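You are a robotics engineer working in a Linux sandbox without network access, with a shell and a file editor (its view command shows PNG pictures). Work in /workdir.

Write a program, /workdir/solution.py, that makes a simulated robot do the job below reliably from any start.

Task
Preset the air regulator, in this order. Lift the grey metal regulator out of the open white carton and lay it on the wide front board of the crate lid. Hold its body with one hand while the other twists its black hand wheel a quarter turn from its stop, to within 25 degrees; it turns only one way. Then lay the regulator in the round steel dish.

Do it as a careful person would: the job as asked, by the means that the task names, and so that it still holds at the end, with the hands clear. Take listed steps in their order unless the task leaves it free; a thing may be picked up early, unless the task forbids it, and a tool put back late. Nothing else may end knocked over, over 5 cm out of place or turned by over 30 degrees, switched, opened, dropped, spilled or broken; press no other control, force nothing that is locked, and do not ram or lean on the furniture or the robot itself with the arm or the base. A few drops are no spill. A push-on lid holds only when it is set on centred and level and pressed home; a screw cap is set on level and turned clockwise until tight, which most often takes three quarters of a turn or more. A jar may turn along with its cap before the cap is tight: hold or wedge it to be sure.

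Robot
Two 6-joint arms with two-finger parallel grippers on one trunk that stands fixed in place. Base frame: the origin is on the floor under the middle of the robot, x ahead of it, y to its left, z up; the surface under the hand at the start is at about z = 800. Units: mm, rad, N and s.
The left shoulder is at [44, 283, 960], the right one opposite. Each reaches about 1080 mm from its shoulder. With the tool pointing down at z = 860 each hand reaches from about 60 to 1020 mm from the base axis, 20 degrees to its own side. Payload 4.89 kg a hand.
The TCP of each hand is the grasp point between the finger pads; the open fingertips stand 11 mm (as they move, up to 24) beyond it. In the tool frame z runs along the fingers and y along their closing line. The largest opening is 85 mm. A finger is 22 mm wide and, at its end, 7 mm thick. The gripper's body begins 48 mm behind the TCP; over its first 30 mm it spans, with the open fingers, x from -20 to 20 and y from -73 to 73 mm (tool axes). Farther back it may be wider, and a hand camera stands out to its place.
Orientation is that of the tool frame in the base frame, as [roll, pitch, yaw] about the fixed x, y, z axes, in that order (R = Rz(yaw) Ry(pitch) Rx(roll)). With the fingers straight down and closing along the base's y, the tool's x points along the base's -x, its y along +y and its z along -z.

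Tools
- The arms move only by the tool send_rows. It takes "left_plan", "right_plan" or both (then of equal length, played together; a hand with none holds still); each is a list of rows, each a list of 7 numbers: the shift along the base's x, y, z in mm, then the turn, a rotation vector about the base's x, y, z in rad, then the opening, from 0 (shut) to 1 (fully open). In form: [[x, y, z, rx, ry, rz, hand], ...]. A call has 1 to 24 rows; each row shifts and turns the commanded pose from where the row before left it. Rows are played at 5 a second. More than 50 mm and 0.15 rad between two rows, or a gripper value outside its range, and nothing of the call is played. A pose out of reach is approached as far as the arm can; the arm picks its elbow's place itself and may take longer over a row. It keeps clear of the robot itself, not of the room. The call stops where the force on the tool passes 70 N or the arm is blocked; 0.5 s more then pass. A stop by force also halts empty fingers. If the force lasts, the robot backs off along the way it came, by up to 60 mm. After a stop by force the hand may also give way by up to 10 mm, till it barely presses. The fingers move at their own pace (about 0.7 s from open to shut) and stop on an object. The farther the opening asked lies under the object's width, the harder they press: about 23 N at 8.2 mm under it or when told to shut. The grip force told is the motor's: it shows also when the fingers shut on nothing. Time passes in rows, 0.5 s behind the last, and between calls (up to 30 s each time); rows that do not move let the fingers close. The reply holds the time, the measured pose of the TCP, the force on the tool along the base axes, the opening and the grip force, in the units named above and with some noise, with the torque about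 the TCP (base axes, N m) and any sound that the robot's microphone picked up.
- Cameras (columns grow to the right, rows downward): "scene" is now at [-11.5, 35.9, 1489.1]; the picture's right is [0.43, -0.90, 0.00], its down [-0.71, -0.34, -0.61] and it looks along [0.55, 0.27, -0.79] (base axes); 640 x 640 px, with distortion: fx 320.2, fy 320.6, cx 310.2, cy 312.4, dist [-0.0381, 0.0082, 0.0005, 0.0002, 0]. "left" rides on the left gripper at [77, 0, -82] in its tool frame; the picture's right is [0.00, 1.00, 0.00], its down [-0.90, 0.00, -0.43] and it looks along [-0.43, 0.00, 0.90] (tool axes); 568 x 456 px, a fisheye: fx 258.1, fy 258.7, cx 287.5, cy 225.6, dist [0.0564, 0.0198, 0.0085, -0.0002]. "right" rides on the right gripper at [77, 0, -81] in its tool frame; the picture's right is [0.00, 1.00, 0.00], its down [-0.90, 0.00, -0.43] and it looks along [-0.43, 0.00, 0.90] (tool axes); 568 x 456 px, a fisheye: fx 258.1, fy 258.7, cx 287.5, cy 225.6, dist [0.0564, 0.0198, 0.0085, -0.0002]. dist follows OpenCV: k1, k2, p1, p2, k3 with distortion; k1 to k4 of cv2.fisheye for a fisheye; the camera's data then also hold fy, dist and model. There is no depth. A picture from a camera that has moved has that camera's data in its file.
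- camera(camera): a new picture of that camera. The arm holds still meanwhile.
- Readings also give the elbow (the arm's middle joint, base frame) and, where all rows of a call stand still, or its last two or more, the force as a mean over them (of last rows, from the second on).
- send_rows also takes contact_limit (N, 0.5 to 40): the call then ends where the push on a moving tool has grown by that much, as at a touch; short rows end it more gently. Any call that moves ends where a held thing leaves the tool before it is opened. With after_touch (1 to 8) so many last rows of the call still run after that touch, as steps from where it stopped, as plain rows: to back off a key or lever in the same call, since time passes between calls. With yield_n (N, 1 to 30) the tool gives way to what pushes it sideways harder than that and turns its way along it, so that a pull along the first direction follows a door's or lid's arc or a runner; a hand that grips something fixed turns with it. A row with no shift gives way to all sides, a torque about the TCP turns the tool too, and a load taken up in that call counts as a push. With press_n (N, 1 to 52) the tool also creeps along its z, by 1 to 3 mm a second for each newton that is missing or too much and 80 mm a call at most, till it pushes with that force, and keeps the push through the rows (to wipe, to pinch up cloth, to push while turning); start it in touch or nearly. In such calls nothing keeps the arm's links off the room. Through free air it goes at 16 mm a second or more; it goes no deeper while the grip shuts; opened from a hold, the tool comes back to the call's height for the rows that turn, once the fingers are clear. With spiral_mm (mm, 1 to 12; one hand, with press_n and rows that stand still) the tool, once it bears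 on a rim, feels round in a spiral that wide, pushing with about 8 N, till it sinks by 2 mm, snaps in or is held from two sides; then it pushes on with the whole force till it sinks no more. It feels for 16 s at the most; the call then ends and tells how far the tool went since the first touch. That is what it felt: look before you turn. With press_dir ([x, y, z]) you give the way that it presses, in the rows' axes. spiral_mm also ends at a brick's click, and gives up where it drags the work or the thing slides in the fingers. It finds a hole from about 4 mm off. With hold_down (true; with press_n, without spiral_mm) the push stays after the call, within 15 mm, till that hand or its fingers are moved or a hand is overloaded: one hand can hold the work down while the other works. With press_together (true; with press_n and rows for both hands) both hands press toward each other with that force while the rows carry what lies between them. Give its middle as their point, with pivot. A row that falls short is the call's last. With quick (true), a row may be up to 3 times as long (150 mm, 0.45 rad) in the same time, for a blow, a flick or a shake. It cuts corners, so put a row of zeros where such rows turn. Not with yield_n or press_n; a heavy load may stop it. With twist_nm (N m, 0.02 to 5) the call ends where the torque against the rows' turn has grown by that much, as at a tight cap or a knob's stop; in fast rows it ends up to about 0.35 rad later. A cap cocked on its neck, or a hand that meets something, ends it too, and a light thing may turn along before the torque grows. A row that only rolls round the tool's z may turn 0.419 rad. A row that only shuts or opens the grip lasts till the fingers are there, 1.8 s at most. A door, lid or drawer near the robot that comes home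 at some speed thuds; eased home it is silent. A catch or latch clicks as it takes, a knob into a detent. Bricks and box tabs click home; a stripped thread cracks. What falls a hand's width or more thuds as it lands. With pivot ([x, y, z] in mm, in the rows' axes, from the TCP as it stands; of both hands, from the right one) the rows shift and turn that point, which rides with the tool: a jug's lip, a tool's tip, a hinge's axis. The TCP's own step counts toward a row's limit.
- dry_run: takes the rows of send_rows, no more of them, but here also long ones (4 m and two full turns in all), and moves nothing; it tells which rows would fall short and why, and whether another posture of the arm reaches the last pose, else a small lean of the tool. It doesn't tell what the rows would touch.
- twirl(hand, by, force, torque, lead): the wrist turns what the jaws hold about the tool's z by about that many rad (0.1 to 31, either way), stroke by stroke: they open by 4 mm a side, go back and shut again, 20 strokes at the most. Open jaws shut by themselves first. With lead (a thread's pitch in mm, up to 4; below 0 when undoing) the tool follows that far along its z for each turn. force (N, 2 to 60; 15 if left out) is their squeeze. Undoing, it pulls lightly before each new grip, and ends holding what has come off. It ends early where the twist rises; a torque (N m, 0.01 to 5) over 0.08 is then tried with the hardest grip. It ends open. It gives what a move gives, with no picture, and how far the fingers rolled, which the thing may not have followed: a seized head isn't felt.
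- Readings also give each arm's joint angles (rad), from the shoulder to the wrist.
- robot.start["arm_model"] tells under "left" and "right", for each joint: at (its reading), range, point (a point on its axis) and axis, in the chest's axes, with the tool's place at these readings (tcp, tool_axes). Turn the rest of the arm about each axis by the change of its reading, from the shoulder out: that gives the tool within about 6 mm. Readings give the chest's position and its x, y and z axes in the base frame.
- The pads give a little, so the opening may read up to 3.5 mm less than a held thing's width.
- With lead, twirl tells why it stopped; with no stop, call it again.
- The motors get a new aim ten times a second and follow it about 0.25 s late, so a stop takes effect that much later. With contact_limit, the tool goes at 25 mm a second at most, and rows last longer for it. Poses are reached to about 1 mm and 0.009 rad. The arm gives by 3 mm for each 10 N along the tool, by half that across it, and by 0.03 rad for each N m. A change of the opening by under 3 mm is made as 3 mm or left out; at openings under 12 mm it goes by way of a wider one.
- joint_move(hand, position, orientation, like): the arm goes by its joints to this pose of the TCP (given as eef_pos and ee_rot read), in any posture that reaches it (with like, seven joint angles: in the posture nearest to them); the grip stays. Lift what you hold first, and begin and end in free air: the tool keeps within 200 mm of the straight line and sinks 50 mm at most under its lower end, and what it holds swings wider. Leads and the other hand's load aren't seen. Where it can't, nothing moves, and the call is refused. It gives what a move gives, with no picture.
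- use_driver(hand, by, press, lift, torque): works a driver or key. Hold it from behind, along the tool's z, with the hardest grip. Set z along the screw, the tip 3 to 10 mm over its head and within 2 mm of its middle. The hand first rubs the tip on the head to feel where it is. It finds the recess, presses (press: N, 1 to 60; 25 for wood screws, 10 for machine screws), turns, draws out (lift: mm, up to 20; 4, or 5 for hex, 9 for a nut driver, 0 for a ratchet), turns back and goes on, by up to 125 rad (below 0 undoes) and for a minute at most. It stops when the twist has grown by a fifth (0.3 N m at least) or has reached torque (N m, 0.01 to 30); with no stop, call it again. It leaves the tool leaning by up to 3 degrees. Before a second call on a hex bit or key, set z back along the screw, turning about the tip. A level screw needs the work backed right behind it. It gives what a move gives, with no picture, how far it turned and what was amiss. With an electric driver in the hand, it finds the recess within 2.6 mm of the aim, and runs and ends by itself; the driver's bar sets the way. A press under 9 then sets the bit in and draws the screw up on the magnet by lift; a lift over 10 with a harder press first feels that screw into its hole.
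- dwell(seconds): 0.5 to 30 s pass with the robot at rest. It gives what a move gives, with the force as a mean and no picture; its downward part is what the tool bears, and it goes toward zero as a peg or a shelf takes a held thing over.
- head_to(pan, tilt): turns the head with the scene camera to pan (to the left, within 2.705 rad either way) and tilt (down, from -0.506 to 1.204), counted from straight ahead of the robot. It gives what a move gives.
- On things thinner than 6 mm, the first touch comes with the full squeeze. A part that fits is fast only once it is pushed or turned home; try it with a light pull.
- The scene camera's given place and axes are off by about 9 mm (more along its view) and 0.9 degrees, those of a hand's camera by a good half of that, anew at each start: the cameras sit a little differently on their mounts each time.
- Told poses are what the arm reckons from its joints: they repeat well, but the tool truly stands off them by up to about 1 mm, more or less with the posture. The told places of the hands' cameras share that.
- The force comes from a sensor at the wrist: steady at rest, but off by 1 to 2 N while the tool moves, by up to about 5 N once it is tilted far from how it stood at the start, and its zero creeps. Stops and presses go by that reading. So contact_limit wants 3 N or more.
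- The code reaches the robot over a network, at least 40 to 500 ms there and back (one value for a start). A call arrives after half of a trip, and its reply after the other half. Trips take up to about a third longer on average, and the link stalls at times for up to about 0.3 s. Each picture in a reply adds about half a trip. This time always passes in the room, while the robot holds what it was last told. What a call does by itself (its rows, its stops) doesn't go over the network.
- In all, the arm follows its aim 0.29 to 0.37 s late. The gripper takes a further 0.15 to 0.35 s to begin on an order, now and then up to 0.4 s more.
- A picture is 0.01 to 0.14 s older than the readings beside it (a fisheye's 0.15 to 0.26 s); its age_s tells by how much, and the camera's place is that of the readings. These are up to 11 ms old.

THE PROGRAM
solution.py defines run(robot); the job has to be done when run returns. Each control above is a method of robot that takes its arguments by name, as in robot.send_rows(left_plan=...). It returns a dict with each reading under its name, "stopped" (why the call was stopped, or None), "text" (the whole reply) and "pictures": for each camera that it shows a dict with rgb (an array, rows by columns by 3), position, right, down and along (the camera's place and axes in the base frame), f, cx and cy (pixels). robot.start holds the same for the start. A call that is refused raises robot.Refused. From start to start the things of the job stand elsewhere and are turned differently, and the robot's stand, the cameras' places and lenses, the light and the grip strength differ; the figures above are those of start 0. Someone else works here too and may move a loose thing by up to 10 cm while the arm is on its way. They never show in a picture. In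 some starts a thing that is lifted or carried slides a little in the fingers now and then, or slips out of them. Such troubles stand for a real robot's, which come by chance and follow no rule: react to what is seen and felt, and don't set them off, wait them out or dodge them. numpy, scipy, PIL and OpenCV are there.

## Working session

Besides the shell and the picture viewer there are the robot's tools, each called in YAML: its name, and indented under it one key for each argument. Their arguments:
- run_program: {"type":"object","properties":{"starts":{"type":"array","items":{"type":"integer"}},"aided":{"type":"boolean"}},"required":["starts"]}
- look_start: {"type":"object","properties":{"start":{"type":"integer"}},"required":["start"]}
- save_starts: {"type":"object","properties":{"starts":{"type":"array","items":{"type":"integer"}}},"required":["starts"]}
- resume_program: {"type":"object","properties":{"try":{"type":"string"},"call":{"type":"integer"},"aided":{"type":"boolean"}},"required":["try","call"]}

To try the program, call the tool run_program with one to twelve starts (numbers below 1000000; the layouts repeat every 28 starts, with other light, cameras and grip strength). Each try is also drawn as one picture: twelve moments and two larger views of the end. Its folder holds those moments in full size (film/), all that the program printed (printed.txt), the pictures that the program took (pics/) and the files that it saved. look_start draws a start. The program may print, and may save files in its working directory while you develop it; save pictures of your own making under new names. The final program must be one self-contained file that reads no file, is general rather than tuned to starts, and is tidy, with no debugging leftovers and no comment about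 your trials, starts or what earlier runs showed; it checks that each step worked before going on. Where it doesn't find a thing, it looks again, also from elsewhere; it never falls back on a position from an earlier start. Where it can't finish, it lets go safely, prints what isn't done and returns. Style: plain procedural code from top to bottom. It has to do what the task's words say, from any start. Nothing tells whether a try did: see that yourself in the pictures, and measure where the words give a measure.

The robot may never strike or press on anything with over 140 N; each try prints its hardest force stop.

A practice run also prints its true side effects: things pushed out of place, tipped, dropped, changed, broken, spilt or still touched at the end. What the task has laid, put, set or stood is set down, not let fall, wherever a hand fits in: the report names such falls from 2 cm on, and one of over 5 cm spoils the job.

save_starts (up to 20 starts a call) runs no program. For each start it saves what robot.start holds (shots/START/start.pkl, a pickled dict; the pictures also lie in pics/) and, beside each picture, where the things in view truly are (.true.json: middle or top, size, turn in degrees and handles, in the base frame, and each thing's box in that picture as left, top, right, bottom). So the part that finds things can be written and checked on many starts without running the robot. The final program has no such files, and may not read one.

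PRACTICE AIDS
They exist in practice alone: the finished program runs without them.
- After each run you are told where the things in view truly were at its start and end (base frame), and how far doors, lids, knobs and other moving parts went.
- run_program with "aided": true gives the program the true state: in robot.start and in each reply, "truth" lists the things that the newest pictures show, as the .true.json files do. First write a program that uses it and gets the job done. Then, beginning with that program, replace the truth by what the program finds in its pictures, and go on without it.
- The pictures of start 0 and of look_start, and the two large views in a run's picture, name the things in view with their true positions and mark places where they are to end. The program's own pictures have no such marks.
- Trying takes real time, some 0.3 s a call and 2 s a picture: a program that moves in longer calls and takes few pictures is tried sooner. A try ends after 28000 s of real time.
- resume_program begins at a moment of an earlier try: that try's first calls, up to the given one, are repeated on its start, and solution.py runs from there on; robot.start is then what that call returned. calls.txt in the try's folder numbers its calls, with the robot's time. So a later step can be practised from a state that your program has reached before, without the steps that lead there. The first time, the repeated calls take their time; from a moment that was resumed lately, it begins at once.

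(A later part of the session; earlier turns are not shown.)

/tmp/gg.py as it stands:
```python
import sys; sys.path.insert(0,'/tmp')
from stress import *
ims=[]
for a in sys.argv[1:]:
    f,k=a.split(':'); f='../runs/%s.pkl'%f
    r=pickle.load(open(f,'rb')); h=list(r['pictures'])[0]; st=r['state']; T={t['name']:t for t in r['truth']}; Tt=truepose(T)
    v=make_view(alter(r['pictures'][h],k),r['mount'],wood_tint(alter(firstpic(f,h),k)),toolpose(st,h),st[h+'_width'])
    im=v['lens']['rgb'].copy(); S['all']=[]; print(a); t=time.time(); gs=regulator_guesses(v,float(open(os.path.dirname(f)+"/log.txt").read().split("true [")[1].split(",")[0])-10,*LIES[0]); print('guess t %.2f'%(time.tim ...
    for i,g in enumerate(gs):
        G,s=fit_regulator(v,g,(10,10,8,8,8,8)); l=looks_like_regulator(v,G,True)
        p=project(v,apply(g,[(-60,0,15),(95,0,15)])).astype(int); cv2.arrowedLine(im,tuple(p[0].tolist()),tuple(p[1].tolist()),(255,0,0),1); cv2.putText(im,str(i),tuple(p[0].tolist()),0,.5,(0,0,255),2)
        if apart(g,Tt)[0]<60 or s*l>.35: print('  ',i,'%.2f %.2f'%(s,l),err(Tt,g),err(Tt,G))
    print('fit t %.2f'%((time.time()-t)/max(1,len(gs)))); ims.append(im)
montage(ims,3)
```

run_program:
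  starts: [5608,597016,279610,727303,91396,135721,175510,673827,109238,933952,396773,71611]
  aided: true

```text
start 5608: the program ran to its end; ended at 159 s after 84 calls; force stops 0; side effects: none; picture: runs/025_start5608/film.png
truly, at the start (base frame, mm): air regulator middle [901.0, 142.0, 828.0], turned -88.0 degrees; front lid board top [465.0, -30.0, 817.0], turned -90.0 degrees; regulator hand wheel middle [904.0, 47.0, 828.0], turned to -0.0 degrees (shut 0.0, open 2160.0); parts dish top [391.0, -449.0, 831.0], turned -172.0 degrees; steel parts dish middle [391.0, -449.0, 838.0], turned -172.0 degrees; adjustable spanner middle [690.0, -490.0, 808.0], turned -65.0 degrees; 53 mm O-ring middle [666.0, -217.0, 804.0], turned -90.0 degrees; flat flange gasket middle [666.0, -215.0, 801.0], turned -90.0 degrees; 45 mm O-ring middle [674.0, -204.0, 808.0], turned -90.0 degrees; 9 x 16 x 3.5 mm stem seal middle [672.0, -209.0, 803.0], turned -90.0 degrees; o-ring bag middle [695.0, -215.0, 804.0]; small o-ring bag middle [720.0, -215.0, 802.0]; steel hex nipple middle [782.0, -218.0, 810.0], turned 88.0 degrees; pressure switch middle [870.0, -500.0, 830.0], turned -90.0 degrees; parts scale tare button middle [667.0, 686.0, 819.0], slid to -0.0 (shut 0.0, open 2.0)
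truly, at the end (base frame, mm): air regulator middle [393.0, -452.0, 859.0], turned -90.0 degrees; front lid board top [465.0, -30.0, 817.0], turned -90.0 degrees; regulator hand wheel middle [393.0, -547.0, 864.0], turned to 86.1 degrees (shut 0.0, open 2160.0); parts dish top [391.0, -449.0, 831.0], turned -172.0 degrees; regulator adjusting screw middle [393.0, -527.0, 863.0], slid to 0.3 (shut 0.0, open 8.0); steel parts dish middle [391.0, -449.0, 838.0], turned -172.0 degrees; open poly bag middle [732.0, 408.0, 801.0]; check card middle [705.0, 565.0, 800.0], turned -94.0 degrees; grey wiper ring middle [685.0, 202.0, 805.0], turned -90.0 degrees; 8 x 20 x 6 mm valve seat middle [655.0, 162.0, 804.0], turned -90.0 degrees; grey guide bush middle [710.0, 202.0, 808.0], turned -55.0 degrees; small bush bag middle [708.0, 203.0, 803.0]; adjustable spanner middle [690.0, -490.0, 808.0], turned -65.0 degrees; rubber valve cup middle [685.0, 162.0, 806.0], turned -90.0 degrees; valve parts bag middle [713.0, 181.0, 805.0]; small cup bag middle [696.0, 163.0, 804.0]
truly, parts that move: regulator hand wheel turns from 0 (shut) to 2160 (open) degrees: -0 at the start, -0 to 86.7 on the way, 86.1 at the end; parts scale tare button slides from 0 (shut) to 2 (open) mm: -0 at the start, -0 to -0 on the way, -0 at the end; carton lid turns from 0 (shut) to 150 (open) degrees: 150 at the start, 150 to 150 on the way, 150 at the end; regulator adjusting screw slides from 0 (shut) to 8 (open) mm: -0 at the start, -0 to 0.3 on the way, 0.3 at the end
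Done: the regulator is preset and lies in the dish.

start 597016: the program ran to its end; ended at 247 s after 116 calls; force stops 0; side effects: none; picture: runs/025_start597016/film.png
truly, at the start (base frame, mm): air regulator middle [851.0, 141.0, 828.0], turned -88.0 degrees; front lid board top [415.0, -30.0, 817.0], turned -90.0 degrees; regulator hand wheel middle [854.0, 46.0, 828.0], turned to -0.0 degrees (shut 0.0, open 2160.0); parts dish top [459.0, -208.0, 831.0], turned -25.0 degrees; steel parts dish middle [459.0, -208.0, 838.0], turned -25.0 degrees; 8 x 20 x 6 mm valve seat middle [605.0, 162.0, 804.0], turned -90.0 degrees; chevron seal set middle [622.0, 108.0, 814.0], turned -90.0 degrees; rubber valve cup middle [635.0, 162.0, 806.0], turned -90.0 degrees; grey wiper ring middle [635.0, 202.0, 805.0], turned -90.0 degrees; small cup bag middle [646.0, 163.0, 804.0]; dark red port plug middle [622.0, 108.0, 806.0], turned -90.0 degrees; grey guide bush middle [660.0, 202.0, 808.0], turned -55.0 degrees; valve parts bag middle [663.0, 181.0, 805.0]; chevron seal set middle [648.0, 69.0, 821.0], turned 122.0 degrees; small bush bag middle [658.0, 203.0, 803.0]; chevron seal set middle [668.0, 108.0, 814.0], turned -90.0 degrees
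truly, at the end (base frame, mm): air regulator middle [460.0, -213.0, 859.0], turned -90.0 degrees; front lid board top [415.0, -30.0, 817.0], turned -90.0 degrees; regulator hand wheel middle [460.0, -308.0, 865.0], turned to 87.7 degrees (shut 0.0, open 2160.0); parts dish top [459.0, -208.0, 831.0], turned -25.0 degrees; regulator adjusting screw middle [460.0, -289.0, 864.0], slid to 0.3 (shut 0.0, open 8.0); steel parts dish middle [459.0, -208.0, 838.0], turned -25.0 degrees; 45 mm O-ring middle [624.0, -204.0, 808.0], turned -90.0 degrees; 53 mm O-ring middle [616.0, -217.0, 804.0], turned -90.0 degrees; flat flange gasket middle [616.0, -215.0, 801.0], turned -90.0 degrees; 9 x 16 x 3.5 mm stem seal middle [622.0, -209.0, 803.0], turned -90.0 degrees; 32 mm O-ring middle [640.0, 420.0, 802.0], turned -90.0 degrees; 28 x 50 x 5 mm rod seal middle [628.0, -103.0, 804.0], turned -90.0 degrees; 46 mm O-ring middle [649.0, -101.0, 815.0], turned -91.0 degrees; 28 x 50 x 7 mm rod seal middle [646.0, -107.0, 810.0], turned -90.0 degrees; grey rubber washer middle [634.0, -105.0, 801.0], turned -90.0 degrees; o-ring bag middle [644.0, -215.0, 804.0]
truly, parts that move: regulator hand wheel turns from 0 (shut) to 2160 (open) degrees: -0 at the start, -0 to 87.9 on the way, 87.7 at the end; carton lid turns from 0 (shut) to 150 (open) degrees: 150 at the start, 150 to 150 on the way, 150 at the end; regulator adjusting screw slides from 0 (shut) to 8 (open) mm: -0 at the start, -0 to 0.3 on the way, 0.3 at the end
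Done: the regulator is preset and lies in the dish.

start 279610: the program ran to its end; ended at 193 s after 115 calls; force stops 0; side effects: none; picture: runs/025_start279610/film.png
truly, at the start (base frame, mm): air regulator middle [901.0, 191.0, 828.0], turned -88.0 degrees; front lid board top [465.0, 20.0, 817.0], turned -90.0 degrees; regulator hand wheel middle [904.0, 96.0, 828.0], turned to -0.0 degrees (shut 0.0, open 2160.0); parts dish top [518.0, -262.0, 831.0], turned -106.0 degrees; 8 x 20 x 6 mm valve seat middle [655.0, 212.0, 804.0], turned -90.0 degrees; chevron seal set middle [672.0, 158.0, 814.0], turned -90.0 degrees; steel parts dish middle [518.0, -262.0, 838.0], turned -106.0 degrees; rubber valve cup middle [685.0, 212.0, 806.0], turned -90.0 degrees; thermal switch middle [655.0, 127.0, 804.0], turned -88.0 degrees; grey wiper ring middle [685.0, 252.0, 805.0], turned -90.0 degrees; small cup bag middle [696.0, 213.0, 804.0]; chevron seal set middle [698.0, 119.0, 821.0], turned 122.0 degrees; grey guide bush middle [710.0, 252.0, 808.0], turned -55.0 degrees; small bush bag middle [708.0, 253.0, 803.0]; valve parts bag middle [713.0, 231.0, 805.0]; chevron seal set middle [718.0, 158.0, 814.0], turned -90.0 degrees
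truly, at the end (base frame, mm): air regulator middle [519.0, -267.0, 859.0], turned -90.0 degrees; front lid board top [465.0, 20.0, 817.0], turned -90.0 degrees; regulator hand wheel middle [519.0, -361.0, 865.0], turned to 87.6 degrees (shut 0.0, open 2160.0); parts dish top [518.0, -262.0, 831.0], turned -106.0 degrees; regulator adjusting screw middle [519.0, -342.0, 863.0], slid to 0.3 (shut 0.0, open 8.0); steel parts dish middle [518.0, -262.0, 838.0], turned -106.0 degrees; 53 mm O-ring middle [666.0, -167.0, 804.0], turned -90.0 degrees; flat flange gasket middle [666.0, -165.0, 801.0], turned -90.0 degrees; 45 mm O-ring middle [674.0, -154.0, 808.0], turned -90.0 degrees; 9 x 16 x 3.5 mm stem seal middle [672.0, -159.0, 803.0], turned -90.0 degrees; o-ring bag middle [695.0, -165.0, 804.0]; 14 mm O-ring middle [714.0, -180.0, 802.0], turned -90.0 degrees; 14 mm O-ring middle [714.0, -165.0, 802.0], turned -90.0 degrees; small o-ring bag middle [720.0, -165.0, 802.0]; 14 mm O-ring middle [727.0, -173.0, 803.0], turned -90.0 degrees; 32 mm O-ring middle [690.0, 470.0, 802.0], turned -90.0 degrees
truly, parts that move: regulator hand wheel turns from 0 (shut) to 2160 (open) degrees: -0 at the start, -0 to 87.7 on the way, 87.6 at the end; carton lid turns from 0 (shut) to 150 (open) degrees: 150 at the start, 150 to 150 on the way, 150 at the end; regulator adjusting screw slides from 0 (shut) to 8 (open) mm: -0 at the start, -0 to 0.3 on the way, 0.3 at the end
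Done: the regulator is preset and lies in the dish.

start 727303: the program ran to its end; ended at 144 s after 84 calls; force stops 0; side effects: none; picture: runs/025_start727303/film.png
truly, at the start (base frame, mm): air regulator middle [951.0, 191.0, 828.0], turned -88.0 degrees; front lid board top [515.0, 20.0, 817.0], turned -90.0 degrees; regulator hand wheel middle [954.0, 96.0, 828.0], turned to -0.0 degrees (shut 0.0, open 2160.0); parts dish top [509.0, -262.0, 831.0], turned -44.0 degrees; steel parts dish middle [509.0, -262.0, 838.0], turned -44.0 degrees; 53 mm O-ring middle [716.0, -167.0, 804.0], turned -90.0 degrees; flat flange gasket middle [716.0, -165.0, 801.0], turned -90.0 degrees; 45 mm O-ring middle [724.0, -154.0, 808.0], turned -90.0 degrees; 9 x 16 x 3.5 mm stem seal middle [722.0, -159.0, 803.0], turned -90.0 degrees; o-ring bag middle [745.0, -165.0, 804.0]; 28 x 50 x 5 mm rod seal middle [728.0, -53.0, 804.0], turned -90.0 degrees; small o-ring bag middle [770.0, -165.0, 802.0]; 28 x 50 x 7 mm rod seal middle [746.0, -57.0, 810.0], turned -90.0 degrees; grey rubber washer middle [734.0, -56.0, 801.0], turned -90.0 degrees; 46 mm O-ring middle [749.0, -51.0, 815.0], turned -91.0 degrees; rod seal bag middle [746.0, -63.0, 805.0]
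truly, at the end (base frame, mm): air regulator middle [510.0, -267.0, 859.0], turned -90.0 degrees; front lid board top [515.0, 20.0, 817.0], turned -90.0 degrees; regulator hand wheel middle [510.0, -362.0, 865.0], turned to 87.7 degrees (shut 0.0, open 2160.0); parts dish top [509.0, -262.0, 831.0], turned -44.0 degrees; regulator adjusting screw middle [510.0, -342.0, 864.0], slid to 0.3 (shut 0.0, open 8.0); steel parts dish middle [509.0, -262.0, 838.0], turned -44.0 degrees; 53 mm O-ring middle [716.0, -167.0, 804.0], turned -90.0 degrees; flat flange gasket middle [716.0, -165.0, 801.0], turned -90.0 degrees; 45 mm O-ring middle [724.0, -154.0, 808.0], turned -90.0 degrees; 9 x 16 x 3.5 mm stem seal middle [722.0, -159.0, 803.0], turned -90.0 degrees; o-ring bag middle [745.0, -165.0, 804.0]; 14 mm O-ring middle [764.0, -180.0, 802.0], turned -90.0 degrees; 14 mm O-ring middle [764.0, -165.0, 802.0], turned -90.0 degrees; small o-ring bag middle [770.0, -165.0, 802.0]; 32 mm O-ring middle [740.0, 470.0, 802.0], turned -90.0 degrees; 14 mm O-ring middle [777.0, -173.0, 803.0], turned -90.0 degrees
truly, parts that move: regulator hand wheel turns from 0 (shut) to 2160 (open) degrees: -0 at the start, -0 to 87.7 on the way, 87.7 at the end; carton lid turns from 0 (shut) to 150 (open) degrees: 150 at the start, 150 to 150 on the way, 150 at the end; regulator adjusting screw slides from 0 (shut) to 8 (open) mm: -0 at the start, -0 to 0.3 on the way, 0.3 at the end
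Done: the regulator is preset and lies in the dish.

start 91396: the program ran to its end; ended at 257 s after 129 calls; force stops 0; side effects: none; picture: runs/025_start91396/film.png
truly, at the start (base frame, mm): air regulator middle [851.0, 241.0, 828.0], turned -88.0 degrees; front lid board top [415.0, 70.0, 817.0], turned -90.0 degrees; regulator hand wheel middle [854.0, 146.0, 828.0], turned to -0.0 degrees (shut 0.0, open 2160.0); parts dish top [481.0, -194.0, 831.0], turned 82.0 degrees; steel parts dish middle [481.0, -194.0, 838.0], turned 82.0 degrees; 53 mm O-ring middle [616.0, -117.0, 804.0], turned -90.0 degrees; 45 mm O-ring middle [624.0, -104.0, 808.0], turned -90.0 degrees; flat flange gasket middle [616.0, -115.0, 801.0], turned -90.0 degrees; 9 x 16 x 3.5 mm stem seal middle [622.0, -109.0, 803.0], turned -90.0 degrees; o-ring bag middle [645.0, -115.0, 804.0]; chevron seal set middle [622.0, 208.0, 814.0], turned -90.0 degrees; chevron seal set middle [648.0, 169.0, 821.0], turned 122.0 degrees; thermal switch middle [605.0, 177.0, 804.0], turned -88.0 degrees; 8 x 20 x 6 mm valve seat middle [605.0, 262.0, 804.0], turned -90.0 degrees; small o-ring bag middle [670.0, -115.0, 802.0]; rubber valve cup middle [635.0, 262.0, 806.0], turned -90.0 degrees
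truly, at the end (base frame, mm): air regulator middle [482.0, -197.0, 859.0], turned -90.0 degrees; front lid board top [415.0, 70.0, 817.0], turned -90.0 degrees; regulator hand wheel middle [482.0, -292.0, 864.0], turned to 88.2 degrees (shut 0.0, open 2160.0); parts dish top [481.0, -194.0, 831.0], turned 82.0 degrees; regulator adjusting screw middle [482.0, -273.0, 863.0], slid to 0.3 (shut 0.0, open 8.0); steel parts dish middle [481.0, -194.0, 838.0], turned 82.0 degrees; 53 mm O-ring middle [616.0, -117.0, 804.0], turned -90.0 degrees; 45 mm O-ring middle [624.0, -104.0, 808.0], turned -90.0 degrees; flat flange gasket middle [616.0, -115.0, 801.0], turned -90.0 degrees; 9 x 16 x 3.5 mm stem seal middle [622.0, -109.0, 803.0], turned -90.0 degrees; o-ring bag middle [645.0, -115.0, 804.0]; 14 mm O-ring middle [664.0, -130.0, 802.0], turned -90.0 degrees; 14 mm O-ring middle [664.0, -115.0, 802.0], turned -90.0 degrees; small o-ring bag middle [670.0, -115.0, 802.0]; 32 mm O-ring middle [640.0, 520.0, 802.0], turned -90.0 degrees; 14 mm O-ring middle [677.0, -123.0, 803.0], turned -90.0 degrees
truly, parts that move: regulator hand wheel turns from 0 (shut) to 2160 (open) degrees: -0 at the start, -0 to 88.3 on the way, 88.2 at the end; carton lid turns from 0 (shut) to 150 (open) degrees: 150 at the start, 150 to 150 on the way, 150 at the end; regulator adjusting screw slides from 0 (shut) to 8 (open) mm: -0 at the start, -0 to 0.3 on the way, 0.3 at the end
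Done: the regulator is preset and lies in the dish.

start 135721: the program ran to its end; ended at 134 s after 82 calls; force stops 0; side effects: none; picture: runs/025_start135721/film.png
truly, at the start (base frame, mm): air regulator middle [851.0, 191.0, 828.0], turned -88.0 degrees; front lid board top [415.0, 20.0, 817.0], turned -90.0 degrees; regulator hand wheel middle [854.0, 96.0, 828.0], turned to -0.0 degrees (shut 0.0, open 2160.0); parts dish top [377.0, -73.0, 831.0], turned 97.0 degrees; 53 mm O-ring middle [616.0, -167.0, 804.0], turned -90.0 degrees; 45 mm O-ring middle [624.0, -154.0, 808.0], turned -90.0 degrees; flat flange gasket middle [616.0, -165.0, 801.0], turned -90.0 degrees; 9 x 16 x 3.5 mm stem seal middle [622.0, -159.0, 803.0], turned -90.0 degrees; o-ring bag middle [645.0, -165.0, 804.0]; steel parts dish middle [377.0, -73.0, 838.0], turned 97.0 degrees; small o-ring bag middle [670.0, -165.0, 802.0]; 46 mm O-ring middle [649.0, -51.0, 815.0], turned -91.0 degrees; 28 x 50 x 7 mm rod seal middle [646.0, -57.0, 810.0], turned -90.0 degrees; 28 x 50 x 5 mm rod seal middle [628.0, -53.0, 804.0], turned -90.0 degrees; 8 x 20 x 6 mm valve seat middle [605.0, 212.0, 804.0], turned -90.0 degrees; chevron seal set middle [622.0, 158.0, 814.0], turned -90.0 degrees
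truly, at the end (base frame, mm): air regulator middle [377.0, -78.0, 859.0], turned -90.0 degrees; front lid board top [415.0, 20.0, 817.0], turned -90.0 degrees; regulator hand wheel middle [377.0, -172.0, 865.0], turned to 87.9 degrees (shut 0.0, open 2160.0); regulator adjusting screw middle [377.0, -153.0, 864.0], slid to 0.3 (shut 0.0, open 8.0); steel parts dish middle [377.0, -73.0, 838.0], turned 97.0 degrees; adjustable spanner middle [640.0, -440.0, 808.0], turned -65.0 degrees; 53 mm O-ring middle [616.0, -167.0, 804.0], turned -90.0 degrees; 45 mm O-ring middle [624.0, -154.0, 808.0], turned -90.0 degrees; flat flange gasket middle [616.0, -165.0, 801.0], turned -90.0 degrees; 9 x 16 x 3.5 mm stem seal middle [622.0, -159.0, 803.0], turned -90.0 degrees; 28 x 50 x 5 mm rod seal middle [628.0, -53.0, 804.0], turned -90.0 degrees; grey rubber washer middle [634.0, -55.0, 801.0], turned -90.0 degrees; 43 x 59 x 6.5 mm piston seal middle [615.0, 26.0, 812.0], turned -90.0 degrees; 46 mm O-ring middle [649.0, -51.0, 815.0], turned -91.0 degrees; 28 x 50 x 7 mm rod seal middle [646.0, -57.0, 810.0], turned -90.0 degrees; 64 mm O-ring middle [621.0, 27.0, 817.0], turned -90.0 degrees
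truly, parts that move: regulator hand wheel turns from 0 (shut) to 2160 (open) degrees: -0 at the start, -0 to 88 on the way, 87.9 at the end; carton lid turns from 0 (shut) to 150 (open) degrees: 150 at the start, 150 to 150 on the way, 150 at the end; regulator adjusting screw slides from 0 (shut) to 8 (open) mm: -0 at the start, -0 to 0.3 on the way, 0.3 at the end
Done: the regulator is preset and lies in the dish.

start 175510: the program ran to its end; ended at 215 s after 115 calls; force stops 0; side effects: none; picture: runs/025_start175510/film.png
truly, at the start (base frame, mm): air regulator middle [901.0, 242.0, 828.0], turned -88.0 degrees; front lid board top [465.0, 70.0, 817.0], turned -90.0 degrees; regulator hand wheel middle [904.0, 147.0, 828.0], turned to -0.0 degrees (shut 0.0, open 2160.0); parts dish top [501.0, -301.0, 831.0], turned 161.0 degrees; steel parts dish middle [501.0, -301.0, 838.0], turned 161.0 degrees; chevron seal set middle [672.0, 208.0, 814.0], turned -90.0 degrees; 8 x 20 x 6 mm valve seat middle [655.0, 262.0, 804.0], turned -90.0 degrees; 53 mm O-ring middle [666.0, -117.0, 804.0], turned -90.0 degrees; 45 mm O-ring middle [674.0, -104.0, 808.0], turned -90.0 degrees; flat flange gasket middle [666.0, -115.0, 801.0], turned -90.0 degrees; rubber valve cup middle [685.0, 262.0, 806.0], turned -90.0 degrees; 9 x 16 x 3.5 mm stem seal middle [672.0, -109.0, 803.0], turned -90.0 degrees; chevron seal set middle [698.0, 169.0, 821.0], turned 122.0 degrees; thermal switch middle [655.0, 178.0, 804.0], turned -88.0 degrees; grey wiper ring middle [685.0, 302.0, 805.0], turned -90.0 degrees; small cup bag middle [696.0, 263.0, 804.0]
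truly, at the end (base frame, mm): air regulator middle [503.0, -309.0, 861.0], turned -90.0 degrees; front lid board top [465.0, 70.0, 817.0], turned -90.0 degrees; regulator hand wheel middle [503.0, -404.0, 864.0], turned to 73.4 degrees (shut 0.0, open 2160.0); parts dish top [501.0, -302.0, 831.0], turned 161.0 degrees; regulator adjusting screw middle [503.0, -385.0, 863.0], slid to 0.3 (shut 0.0, open 8.0); steel parts dish middle [501.0, -302.0, 838.0], turned 161.0 degrees; 53 mm O-ring middle [666.0, -117.0, 804.0], turned -90.0 degrees; flat flange gasket middle [666.0, -115.0, 801.0], turned -90.0 degrees; 9 x 16 x 3.5 mm stem seal middle [672.0, -109.0, 803.0], turned -90.0 degrees; 45 mm O-ring middle [674.0, -104.0, 808.0], turned -90.0 degrees; adjustable spanner middle [690.0, -390.0, 808.0], turned -65.0 degrees; 8 x 20 x 6 mm valve seat middle [655.0, 262.0, 804.0], turned -90.0 degrees; grey wiper ring middle [685.0, 302.0, 805.0], turned -90.0 degrees; 32 mm O-ring middle [690.0, 520.0, 802.0], turned -90.0 degrees; o-ring bag middle [695.0, -115.0, 804.0]; 14 mm O-ring middle [714.0, -130.0, 802.0], turned -90.0 degrees
truly, parts that move: regulator hand wheel turns from 0 (shut) to 2160 (open) degrees: -0 at the start, -0 to 90 on the way, 73.4 at the end; carton lid turns from 0 (shut) to 150 (open) degrees: 150 at the start, 150 to 150 on the way, 150 at the end; regulator adjusting screw slides from 0 (shut) to 8 (open) mm: -0 at the start, -0 to 0.3 on the way, 0.3 at the end
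Done: the regulator is preset and lies in the dish.

start 673827: the program ran to its end; ended at 204 s after 110 calls; force stops 0; side effects: none; picture: runs/025_start673827/film.png
truly, at the start (base frame, mm): air regulator middle [951.0, 191.0, 828.0], turned -88.0 degrees; front lid board top [515.0, 20.0, 817.0], turned -90.0 degrees; regulator hand wheel middle [954.0, 96.0, 828.0], turned to -0.0 degrees (shut 0.0, open 2160.0); parts dish top [561.0, -21.0, 831.0], turned -86.0 degrees; steel parts dish middle [561.0, -21.0, 838.0], turned -86.0 degrees; 53 mm O-ring middle [716.0, -167.0, 804.0], turned -90.0 degrees; 45 mm O-ring middle [724.0, -154.0, 808.0], turned -90.0 degrees; flat flange gasket middle [716.0, -165.0, 801.0], turned -90.0 degrees; 9 x 16 x 3.5 mm stem seal middle [722.0, -159.0, 803.0], turned -90.0 degrees; o-ring bag middle [745.0, -165.0, 804.0]; 28 x 50 x 5 mm rod seal middle [728.0, -53.0, 804.0], turned -90.0 degrees; 46 mm O-ring middle [749.0, -51.0, 815.0], turned -91.0 degrees; 28 x 50 x 7 mm rod seal middle [746.0, -57.0, 810.0], turned -90.0 degrees; grey rubber washer middle [734.0, -56.0, 801.0], turned -90.0 degrees; 8 x 20 x 6 mm valve seat middle [705.0, 212.0, 804.0], turned -90.0 degrees; chevron seal set middle [722.0, 158.0, 814.0], turned -90.0 degrees
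truly, at the end (base frame, mm): air regulator middle [562.0, -26.0, 859.0], turned -90.0 degrees; front lid board top [515.0, 20.0, 817.0], turned -90.0 degrees; regulator hand wheel middle [561.0, -120.0, 865.0], turned to 87.6 degrees (shut 0.0, open 2160.0); parts dish top [561.0, -21.0, 831.0], turned -86.0 degrees; regulator adjusting screw middle [561.0, -101.0, 863.0], slid to 0.3 (shut 0.0, open 8.0); steel parts dish middle [561.0, -21.0, 838.0], turned -86.0 degrees; 64 mm O-ring middle [721.0, 27.0, 817.0], turned -90.0 degrees; 43 x 59 x 6.5 mm piston seal middle [715.0, 26.0, 812.0], turned -90.0 degrees; 28 x 50 x 5 mm rod seal middle [728.0, -53.0, 804.0], turned -90.0 degrees; 46 mm O-ring middle [749.0, -51.0, 815.0], turned -91.0 degrees; 28 x 50 x 7 mm rod seal middle [746.0, -57.0, 810.0], turned -90.0 degrees; grey rubber washer middle [734.0, -56.0, 801.0], turned -90.0 degrees; 42 x 65 x 7 mm piston seal middle [723.0, 25.0, 805.0], turned -90.0 degrees; grey rubber diaphragm middle [717.0, 26.0, 801.0], turned -90.0 degrees; 45 mm O-ring middle [724.0, -154.0, 808.0], turned -90.0 degrees; rod seal bag middle [746.0, -63.0, 805.0]
truly, parts that move: regulator hand wheel turns from 0 (shut) to 2160 (open) degrees: -0 at the start, -0 to 87.7 on the way, 87.6 at the end; carton lid turns from 0 (shut) to 150 (open) degrees: 150 at the start, 150 to 150 on the way, 150 at the end; regulator adjusting screw slides from 0 (shut) to 8 (open) mm: -0 at the start, -0 to 0.3 on the way, 0.3 at the end
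Done: the regulator is preset and lies in the dish.

start 109238: the program ran to its end; ended at 238 s after 112 calls; force stops 0; side effects: none; picture: runs/025_start109238/film.png
truly, at the start (base frame, mm): air regulator middle [851.0, 242.0, 828.0], turned -88.0 degrees; front lid board top [415.0, 70.0, 817.0], turned -90.0 degrees; regulator hand wheel middle [854.0, 147.0, 828.0], turned to -0.0 degrees (shut 0.0, open 2160.0); parts dish top [419.0, -369.0, 831.0], turned -172.0 degrees; 53 mm O-ring middle [616.0, -117.0, 804.0], turned -90.0 degrees; 45 mm O-ring middle [624.0, -104.0, 808.0], turned -90.0 degrees; flat flange gasket middle [616.0, -115.0, 801.0], turned -90.0 degrees; 9 x 16 x 3.5 mm stem seal middle [622.0, -109.0, 803.0], turned -90.0 degrees; o-ring bag middle [645.0, -115.0, 804.0]; 14 mm O-ring middle [664.0, -130.0, 802.0], turned -90.0 degrees; small o-ring bag middle [670.0, -115.0, 802.0]; 14 mm O-ring middle [677.0, -123.0, 803.0], turned -90.0 degrees; chevron seal set middle [622.0, 208.0, 814.0], turned -90.0 degrees; chevron seal set middle [648.0, 169.0, 821.0], turned 122.0 degrees; thermal switch middle [605.0, 178.0, 804.0], turned -88.0 degrees; 8 x 20 x 6 mm valve seat middle [605.0, 262.0, 804.0], turned -90.0 degrees
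truly, at the end (base frame, mm): air regulator middle [419.0, -374.0, 859.0], turned -90.0 degrees; front lid board top [415.0, 70.0, 817.0], turned -90.0 degrees; regulator hand wheel middle [419.0, -468.0, 865.0], turned to 88.9 degrees (shut 0.0, open 2160.0); regulator adjusting screw middle [419.0, -449.0, 863.0], slid to 0.3 (shut 0.0, open 8.0); steel parts dish middle [419.0, -369.0, 838.0], turned -172.0 degrees; grey wiper ring middle [635.0, 302.0, 805.0], turned -90.0 degrees; 8 x 20 x 6 mm valve seat middle [605.0, 262.0, 804.0], turned -90.0 degrees; 32 mm O-ring middle [640.0, 520.0, 802.0], turned -90.0 degrees; grey guide bush middle [660.0, 302.0, 808.0], turned -55.0 degrees; small bush bag middle [658.0, 303.0, 803.0]; rubber valve cup middle [635.0, 262.0, 806.0], turned -90.0 degrees; 32 mm O-ring middle [675.0, 495.0, 802.0], turned -90.0 degrees; small cup bag middle [646.0, 263.0, 804.0]; valve parts bag middle [663.0, 281.0, 805.0]; open poly bag middle [682.0, 508.0, 801.0]; adjustable spanner middle [640.0, -390.0, 808.0], turned -65.0 degrees
truly, parts that move: regulator hand wheel turns from 0 (shut) to 2160 (open) degrees: -0 at the start, -0 to 89 on the way, 88.9 at the end; carton lid turns from 0 (shut) to 150 (open) degrees: 150 at the start, 150 to 150 on the way, 150 at the end; regulator adjusting screw slides from 0 (shut) to 8 (open) mm: -0 at the start, -0 to 0.3 on the way, 0.3 at the end
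Done: the regulator is preset and lies in the dish.

start 933952: the program ran to its end; ended at 157 s after 84 calls; force stops 0; side effects: none; picture: runs/025_start933952/film.png
truly, at the start (base frame, mm): air regulator middle [851.0, 141.0, 828.0], turned -88.0 degrees; front lid board top [415.0, -30.0, 817.0], turned -90.0 degrees; regulator hand wheel middle [854.0, 46.0, 828.0], turned to -0.0 degrees (shut 0.0, open 2160.0); parts dish top [355.0, -452.0, 831.0], turned -57.0 degrees; chevron seal set middle [622.0, 108.0, 814.0], turned -90.0 degrees; rubber valve cup middle [635.0, 162.0, 806.0], turned -90.0 degrees; 8 x 20 x 6 mm valve seat middle [605.0, 162.0, 804.0], turned -90.0 degrees; grey wiper ring middle [635.0, 202.0, 805.0], turned -90.0 degrees; small cup bag middle [646.0, 163.0, 804.0]; grey guide bush middle [660.0, 202.0, 808.0], turned -55.0 degrees; valve parts bag middle [663.0, 181.0, 805.0]; chevron seal set middle [668.0, 108.0, 814.0], turned -90.0 degrees; dark red port plug middle [622.0, 108.0, 806.0], turned -90.0 degrees; small bush bag middle [658.0, 203.0, 803.0]; chevron seal set middle [648.0, 69.0, 821.0], turned 122.0 degrees; dark red port plug middle [668.0, 108.0, 806.0], turned -90.0 degrees
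truly, at the end (base frame, mm): air regulator middle [356.0, -455.0, 859.0], turned -90.0 degrees; front lid board top [415.0, -30.0, 817.0], turned -90.0 degrees; regulator hand wheel middle [356.0, -550.0, 864.0], turned to 86.9 degrees (shut 0.0, open 2160.0); parts dish top [355.0, -452.0, 831.0], turned -57.0 degrees; regulator adjusting screw middle [356.0, -531.0, 863.0], slid to 0.3 (shut 0.0, open 8.0); steel parts dish middle [355.0, -452.0, 838.0], turned -57.0 degrees; 32 mm O-ring middle [640.0, 420.0, 802.0], turned -90.0 degrees; 32 mm O-ring middle [675.0, 395.0, 802.0], turned -90.0 degrees; open poly bag middle [682.0, 408.0, 801.0]; check card middle [655.0, 565.0, 800.0], turned -94.0 degrees; grey wiper ring middle [635.0, 202.0, 805.0], turned -90.0 degrees; grey guide bush middle [660.0, 202.0, 808.0], turned -55.0 degrees; small bush bag middle [658.0, 203.0, 803.0]; 8 x 20 x 6 mm valve seat middle [605.0, 162.0, 804.0], turned -90.0 degrees; rubber valve cup middle [635.0, 162.0, 806.0], turned -90.0 degrees; valve parts bag middle [663.0, 181.0, 805.0]
truly, parts that move: regulator hand wheel turns from 0 (shut) to 2160 (open) degrees: -0 at the start, -0 to 87.2 on the way, 86.9 at the end; carton lid turns from 0 (shut) to 150 (open) degrees: 150 at the start, 150 to 150 on the way, 150 at the end; regulator adjusting screw slides from 0 (shut) to 8 (open) mm: -0 at the start, -0 to 0.3 on the way, 0.3 at the end
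Done: the regulator is preset and lies in the dish.

start 396773: the program ran to its end; ended at 286 s after 140 calls; force stops 0; side effects: none; picture: runs/025_start396773/film.png
truly, at the start (base frame, mm): air regulator middle [851.0, 141.0, 828.0], turned -88.0 degrees; front lid board top [415.0, -30.0, 817.0], turned -90.0 degrees; regulator hand wheel middle [854.0, 46.0, 828.0], turned to -0.0 degrees (shut 0.0, open 2160.0); parts dish top [440.0, -298.0, 831.0], turned -55.0 degrees; 14 mm O-ring middle [664.0, -230.0, 802.0], turned -90.0 degrees; 14 mm O-ring middle [677.0, -223.0, 803.0], turned -90.0 degrees; steel hex nipple middle [732.0, -219.0, 810.0], turned 88.0 degrees; o-ring bag middle [644.0, -215.0, 804.0]; 14 mm O-ring middle [664.0, -215.0, 802.0], turned -90.0 degrees; small o-ring bag middle [670.0, -215.0, 802.0]; 45 mm O-ring middle [624.0, -204.0, 808.0], turned -90.0 degrees; 53 mm O-ring middle [616.0, -217.0, 804.0], turned -90.0 degrees; 8 x 20 x 6 mm valve seat middle [605.0, 162.0, 804.0], turned -90.0 degrees; 9 x 16 x 3.5 mm stem seal middle [622.0, -209.0, 803.0], turned -90.0 degrees; flat flange gasket middle [616.0, -215.0, 801.0], turned -90.0 degrees; grey wiper ring middle [635.0, 202.0, 805.0], turned -90.0 degrees
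truly, at the end (base frame, mm): air regulator middle [440.0, -301.0, 859.0], turned -90.0 degrees; front lid board top [415.0, -30.0, 817.0], turned -90.0 degrees; regulator hand wheel middle [441.0, -396.0, 864.0], turned to 88.1 degrees (shut 0.0, open 2160.0); parts dish top [440.0, -298.0, 831.0], turned -55.0 degrees; regulator adjusting screw middle [441.0, -377.0, 863.0], slid to 0.3 (shut 0.0, open 8.0); steel parts dish middle [440.0, -298.0, 838.0], turned -55.0 degrees; 53 mm O-ring middle [616.0, -217.0, 804.0], turned -90.0 degrees; flat flange gasket middle [616.0, -215.0, 801.0], turned -90.0 degrees; 45 mm O-ring middle [624.0, -204.0, 808.0], turned -90.0 degrees; 9 x 16 x 3.5 mm stem seal middle [622.0, -209.0, 803.0], turned -90.0 degrees; open poly bag middle [682.0, 408.0, 801.0]; o-ring bag middle [644.0, -215.0, 804.0]; 14 mm O-ring middle [664.0, -230.0, 802.0], turned -90.0 degrees; 14 mm O-ring middle [664.0, -215.0, 802.0], turned -90.0 degrees; small o-ring bag middle [670.0, -215.0, 802.0]; 14 mm O-ring middle [677.0, -223.0, 803.0], turned -90.0 degrees
truly, parts that move: regulator hand wheel turns from 0 (shut) to 2160 (open) degrees: -0 at the start, -0 to 88.2 on the way, 88.1 at the end; carton lid turns from 0 (shut) to 150 (open) degrees: 150 at the start, 150 to 150 on the way, 150 at the end; regulator adjusting screw slides from 0 (shut) to 8 (open) mm: -0 at the start, -0 to 0.3 on the way, 0.3 at the end
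Done: the regulator is preset and lies in the dish.

start 71611: the program ran to its end; ended at 166 s after 95 calls; force stops 0; side effects: none; picture: runs/025_start71611/film.png
truly, at the start (base frame, mm): air regulator middle [851.0, 191.0, 828.0], turned -88.0 degrees; front lid board top [415.0, 20.0, 817.0], turned -90.0 degrees; regulator hand wheel middle [854.0, 96.0, 828.0], turned to -0.0 degrees (shut 0.0, open 2160.0); parts dish top [426.0, -136.0, 831.0], turned 111.0 degrees; steel parts dish middle [426.0, -136.0, 838.0], turned 111.0 degrees; 45 mm O-ring middle [624.0, -154.0, 808.0], turned -90.0 degrees; 53 mm O-ring middle [616.0, -167.0, 804.0], turned -90.0 degrees; 9 x 16 x 3.5 mm stem seal middle [622.0, -159.0, 803.0], turned -90.0 degrees; flat flange gasket middle [616.0, -165.0, 801.0], turned -90.0 degrees; o-ring bag middle [645.0, -165.0, 804.0]; 8 x 20 x 6 mm valve seat middle [605.0, 212.0, 804.0], turned -90.0 degrees; chevron seal set middle [622.0, 158.0, 814.0], turned -90.0 degrees; small o-ring bag middle [670.0, -165.0, 802.0]; rubber valve cup middle [635.0, 212.0, 806.0], turned -90.0 degrees; grey wiper ring middle [635.0, 252.0, 805.0], turned -90.0 degrees; 46 mm O-ring middle [649.0, -51.0, 815.0], turned -91.0 degrees
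truly, at the end (base frame, mm): air regulator middle [425.0, -139.0, 859.0], turned -90.0 degrees; front lid board top [415.0, 20.0, 817.0], turned -90.0 degrees; regulator hand wheel middle [426.0, -234.0, 864.0], turned to 83.6 degrees (shut 0.0, open 2160.0); parts dish top [426.0, -136.0, 831.0], turned 111.0 degrees; regulator adjusting screw middle [426.0, -214.0, 863.0], slid to 0.3 (shut 0.0, open 8.0); steel parts dish middle [426.0, -136.0, 838.0], turned 111.0 degrees; adjustable spanner middle [640.0, -440.0, 808.0], turned -65.0 degrees; 53 mm O-ring middle [616.0, -167.0, 804.0], turned -90.0 degrees; 45 mm O-ring middle [624.0, -154.0, 808.0], turned -90.0 degrees; flat flange gasket middle [616.0, -165.0, 801.0], turned -90.0 degrees; 9 x 16 x 3.5 mm stem seal middle [622.0, -159.0, 803.0], turned -90.0 degrees; o-ring bag middle [645.0, -165.0, 804.0]; 28 x 50 x 5 mm rod seal middle [628.0, -53.0, 804.0], turned -90.0 degrees; 14 mm O-ring middle [664.0, -180.0, 802.0], turned -90.0 degrees; 14 mm O-ring middle [664.0, -165.0, 802.0], turned -90.0 degrees; grey rubber washer middle [634.0, -55.0, 801.0], turned -90.0 degrees
truly, parts that move: regulator hand wheel turns from 0 (shut) to 2160 (open) degrees: -0 at the start, -0 to 88.2 on the way, 83.6 at the end; carton lid turns from 0 (shut) to 150 (open) degrees: 150 at the start, 150 to 150 on the way, 150 at the end; regulator adjusting screw slides from 0 (shut) to 8 (open) mm: -0 at the start, -0 to 0.3 on the way, 0.3 at the end
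Done: the regulator is preset and lies in the dish.
```

```bash
cd /workdir; cut -c1-170 runs/025_start175510/log.txt; for s in 597016 279610 91396 673827 109238 396773 71611; do echo "== $s"; grep -E "FAILED|left the tool|NOT REACHED|None|let_go|grip:|turned" runs/025_start$s/log.txt | cut -c1-125 | sed 's/STOP row [0-9]* ([a-z]* hand): the held thing left the tool; the comma/SLIP/; s/ F \[.*//' | tr '\n' ';'; echo; done
```

```text
#3 p01 find_board: 456 true [465.0, 70.0, 817.0]
#3 p01 fit_dish: 0.17 [597. 117. 859.] err [ 96.2 418.5   0. ]
#6 p02 fit_dish: 0.96 [ 501. -301.  859.] err [ 0.4  0.1 -0. ]
#10 p03 see_regulator: 0.80/0.75 n14 [902. 241. 828.] h272 p-0 r-0 err [ 0.8  0.7 -0.  -0.   0.  -0.2] wheel -0
#13 p04 see_regulator: 0.74/0.71 n3 [902. 242. 828.] h272 p-0 r-0 err [ 0.5  0.7 -0.  -0.   0.  -0.1] wheel -0
#16 p04 set_fingers: left w 52.0 F [0.2, 0.5, 1.6]
#16 p04 grip: NARROW
#20 p05 check_hold: 0.84 [455.  89. 920.] h270 p-0 r-0 err [ 0.3  0.1  0.8 -0.   0.3  0.1] wheel 0 slid [ 0.6  0.5  0.2 -0.1  0.3  0.1]
   #23 t=38.2 left STOP row 8 (left hand): the force on the tool changed by as much [454.4, 97.6, 875.7] F [0.3, -0.2, -2.9] T [0.05, 0.04, 0.02] w 52.0 []
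#29 p06 see_regulator: 0.80/0.72 n3 [455.  89. 843.] h270 p-0 r-0 err [ 0.9  0.3 -0.  -0.   0.   0.3] wheel 0
#32 p07 see_regulator: 0.74/0.74 n3 [455.  89. 843.] h270 p-0 r-0 err [ 0.5  0.1 -0.  -0.   0.   0.2] wheel 0
#35 p07 set_fingers: left w 52.0 F [0.3, -1.3, -0.3]
#35 p07 grip: HOLDING
#38 p08 fit_regulator: 0.78 [455.  89. 844.] h270 p0 r0 err [ 1.2 -0.   0.8  0.2 -0.3  0.2] wheel 0
#41 p08 set_fingers: right w 40.5 F [-0.2, 1.6, 0.8]
#45 p08 set_fingers: right w 40.8 F [0.5, 1.6, 1.4]
#49 p08 set_fingers: right w 40.5 F [-0.3, 1.4, 1.5]
#53 p08 twist_wheel: turned 89.9
#61 p09 see_regulator: 0.81/0.72 n3 [456.  90. 843.] h270 p0 r-0 err [ 0.1  0.8 -0.  -0.  -0.   0.1] wheel 90
#65 p10 see_regulator: 0.85/0.85 n16 [444.  35. 843.] h275 p-0 r-0 err [-0.9  0.4  0.  -0.   0.  -0.1] wheel 90
#65 p10 hover_over: FAILED
#65 p10 grip: DEEP FAILED
#69 p11 see_regulator: 0.31/0.00 n41 None
#72 p12 see_regulator: 0.32/0.00 n41 None
#75 p13 see_regulator: 0.79/0.75 n16 [445.  34. 843.] h275 p0 r-0 err [-0.3  1.1 -0.  -0.  -0.   0.1] wheel 90
#79 p14 see_regulator: 0.76/0.61 n3 [445.  33. 840.] h274 p1 r-2 err [ 1.3  0.7 -2.7 -1.7 -0.9 -0.3] wheel 90
#82 p14 set_fingers: right w 52.4 F [0.8, 0.3, 1.2]
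#82 p14 grip: DEEP
   #86 t=160.3 right STOP row 4 (right hand): the held thing left the tool; the comma [481.5, -203.2, 934.0] F [0.3, 0.2, 1.1] T [0.02, 0.06, -0.02] w 0.0 []
#86 p14 carry: FAILED
#86 p14 bring_to_dish: FAILED
#89 p14 let_go: done
#93 p15 see_regulator: 0.80/0.80 n16 [ 509. -126.  843.] h190 p0 r-0 err [-1.9  0.1 -2.1 -0.  -4.2  0.5] wheel 73
#96 p16 see_regulator: 0.76/0.59 n3 [ 509. -126.  840.] h189 p-1 r-1 err [-1.9  0.4 -4.7 -0.5 -3.6  0.2] wheel 73
#99 p17 see_regulator: 0.65/0.60 n3 [ 509. -127.  843.] h189 p-0 r-0 err [-1.6  1.1 -2.1  0.  -4.2 -0.2] wheel 73
#102 p17 set_fingers: right w 52.0 F [0.3, 0.1, 1.8]
#102 p17 grip: DEEP
#106 p18 check_hold: 0.55 [ 501. -305.  922.] h270 p1 r-0 err [-2.1  0.2 -0.5 -0.  -2.   0.1] wheel 73 slid [-0.8 -0.2 -2.4 -0.1  2.8  0.3]
#106 p18 fit_dish: 0.92 [ 502. -303.  859.] err [ 1.2 -0.8 -0. ]
   #109 t=208.6 right STOP row 7 (right hand): the force on the tool changed by as muc [502.9, -307.6, 875.0] F [1.6, 0.8, -1.2] T [-0.01, 0.25, -0.02] w 52.0 []
#115 p19 fit_dish: 0.98 [ 503. -302.  859.] err [ 1.6 -0.4  0. ]
#115 p19 see_regulator: 0.84/0.00 n3 [ 503. -307.  859.] h270 p4 r-3 err [-1.6  0.4 -1.6 -2.9 -2.3  0. ] wheel 73
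Done: the regulator is preset and lies in the dish.
== 597016
#16 p04 grip: NARROW;#32 p07 hover_over: FAILED;#32 p07 grip: HOLDING FAILED;#47 p11 grip: DEEP;#67 p14 grip: HOLDING;#85 p15 twist_wheel: turned 90.0;#100 p17 grip: DEEP;
== 279610
#16 p04 grip: NARROW;#32 p07 hover_over: FAILED;#32 p07 grip: HOLDING FAILED;#47 p11 grip: DEEP;#66 p14 grip: HOLDING;#84 p15 twist_wheel: turned 89.6;#99 p17 grip: DEEP;
== 91396
#3 p01 find_board: None true [415.0, 70.0, 817.0];#16 p04 grip: NARROW;   #17 t=31.8 left SLIPn [849.7, 250.7, 950.0];#17 p04 carry: FAILED;#20 p04 let_go: done;#29 p06 grip: NARROW;#45 p09 see_regulator: 0.38/0.00 n41 None;#45 p09 hover_over: FAILED;#45 p09 grip: HOLDING FAILED;#60 p13 grip: DEEP;#80 p16 grip: HOLDING;#98 p17 twist_wheel: turned 89.8;#113 p19 grip: DEEP;
== 673827
#16 p04 grip: NARROW;#32 p07 hover_over: FAILED;#32 p07 grip: HOLDING FAILED;#44 p10 grip: DEEP;#63 p13 grip: HOLDING;#81 p14 twist_wheel: turned 90.0;#95 p16 grip: DEEP;
== 109238
#16 p04 grip: NARROW;   #17 t=34.4 left SLIPn [848.7, 250.5, 925.2];#17 p04 carry: FAILED;#20 p04 let_go: done;#29 p06 grip: NARROW;#48 p09 grip: HOLDING;#66 p10 twist_wheel: turned 89.8;#81 p12 grip: DEEP;   #82 t=167.9 right SLIP [405.5, 88.3, 893.5];#82 p12 carry: FAILED;#82 p12 bring_to_dish: FAILED;#85 p12 let_go: done;#96 p14 grip: DEEP;
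== 396773
#3 p01 find_board: None true [415.0, -30.0, 817.0];#18 p04 grip: NARROW;#42 p07 descend: FAILED;#44 p07 grip: HOLDING FAILED;#56 p10 grip: DEEP;#76 p13 grip: HOLDING;#94 p14 twist_wheel: turned 90.0;#109 p16 grip: DEEP;   #110 t=220.3 right SLIP [404.5, 84.7, 894.0];#110 p16 carry: FAILED;#110 p16 bring_to_dish: FAILED;#113 p16 let_go: done;#124 p18 grip: DEEP;
== 71611
#16 p04 grip: NARROW;#35 p07 grip: HOLDING;#53 p08 twist_wheel: turned 89.8;#67 p10 grip: DEEP;   #70 t=123.7 left SLIPn [412.0, 59.1, 896.5];#70 p10 carry: FAILED;#70 p10 bring_to_dish: FAILED;#73 p10 let_go: done;#82 p12 grip: DEEP;
```

```bash
cd /workdir/dev; grep -n "def montage" -A8 ev.py; python3 /tmp/gg.py 025_start175510/p11:none 025_start175510/p12:none 025_start91396/p09:none 2>&1 | tail -30
```

```text
30:def montage(ims,cols,out='/workdir/view/a.png',sc=1):
31-    while len(ims)%cols: ims.append(np.zeros_like(ims[0]))
32-    M=np.vstack([np.hstack(ims[i:i+cols]) for i in range(0,len(ims),cols)])
33-    if sc!=1: M=cv2.resize(M,None,fx=sc,fy=sc,interpolation=cv2.INTER_AREA)
34-    Image.fromarray(M).save(out)
35-np.set_printoptions(suppress=True,precision=1,linewidth=200)
36-def lv(f):
37-    r=pickle.load(open(f,'rb')); h=list(r['pictures'])[0]
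38-    v,T=loadview(f,{h:r['mount']}); v['stack']=r['stack']; return v,T
025_start175510/p11:none
guess t 1.86
   1 0.37 0.08 [-18.7 -16.1  -5.    0.    0.  -84.8] [-17.  -17.8 -13.5  -5.7  -5.7 -89.1]
   2 0.75 0.00 [-13.3  -0.4  -5.    0.    0.    5.2] [-1.2  0.4 -5.1 -1.8 -3.4  0.1]
   5 0.38 0.00 [ -9.2   1.2  -5.    0.    0.  175.2] [ -8.2   3.3  -5.8  -0.1   0.2 174.4]
   8 0.68 0.00 [-1.4 -1.5 -5.   0.   0.  -4.8] [-1.1  1.4 -5.8  3.1 -3.3 -1.1]
   9 0.38 0.00 [ -9.2   1.2  -5.    0.    0.  175.2] [ -8.2   3.3  -5.8  -0.1   0.2 174.4]
fit t 0.11
025_start175510/p12:none
guess t 1.51
   1 0.41 0.11 [-17.9 -15.3  -5.    0.    0.  -84.8] [-18.5 -18.2 -10.7  -8.9   0.2 -88.4]
   2 0.41 0.00 [-14.7  -1.5  -5.    0.    0.    5.2] [-13.1   1.9 -15.3   5.5   3.9   0.8]
   5 0.41 0.00 [ -8.4   1.9  -5.    0.    0.  175.2] [ -8.3   3.5  -5.3  -1.7   1.9 174.5]
   8 0.64 0.00 [-2.6 -0.6 -5.   0.   0.  -4.8] [-1.   1.5 -5.8  3.9 -3.7 -1.3]
   9 0.41 0.00 [ -8.4   1.9  -5.    0.    0.  175.2] [ -8.3   3.5  -5.3  -1.7   1.9 174.5]
fit t 0.10
025_start91396/p09:none
guess t 1.46
   0 0.74 0.43 [-4.1 -1.4 -5.   0.   0.  -4.3] [-1.8  1.9 -2.3 -4.6 -1.7 -2. ]
   1 0.22 0.00 [ -10.    -9.7   -5.    -0.    -0.  -174.3] [  -6.5  -13.4    0.9   -8.7  -16.9 -162.7]
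   4 0.30 0.00 [23.2 10.5 -5.   0.   0.  65.7] [24.1 12.5 -6.2 -2.3  1.8 67.6]
   7 0.29 0.00 [ 28.2  -2.8  -5.    0.    0.  -34.3] [ 34.1  -0.3  -8.1 -18.2  -4.7 -35.6]
   8 0.39 0.00 [34.5 -3.4 -5.   0.   0.  -4.3] [ 41.9  12.7 -22.8 -30.9   3.8  -4. ]
   9 0.26 0.00 [  -1.2   -4.8   -5.    -0.    -0.  -174.3] [   1.8   -3.    -6.1  -11.1  -18.  -169.3]
   10 0.29 0.00 [ 25.8  -8.2  -5.    0.    0.  145.7] [ 30.   10.9 -16.2  15.5  23.3 145.2]
   11 0.74 0.43 [-3.1 -4.  -5.   0.   0.   5.7] [-1.8  1.9 -2.4 -3.8 -1.8 -2. ]
   12 0.22 0.00 [ 34.9 -12.3  -5.    0.    0.  -44.3] [ 47.4  -7.  -14.9  11.1   2.  -37.3]
fit t 0.12
```

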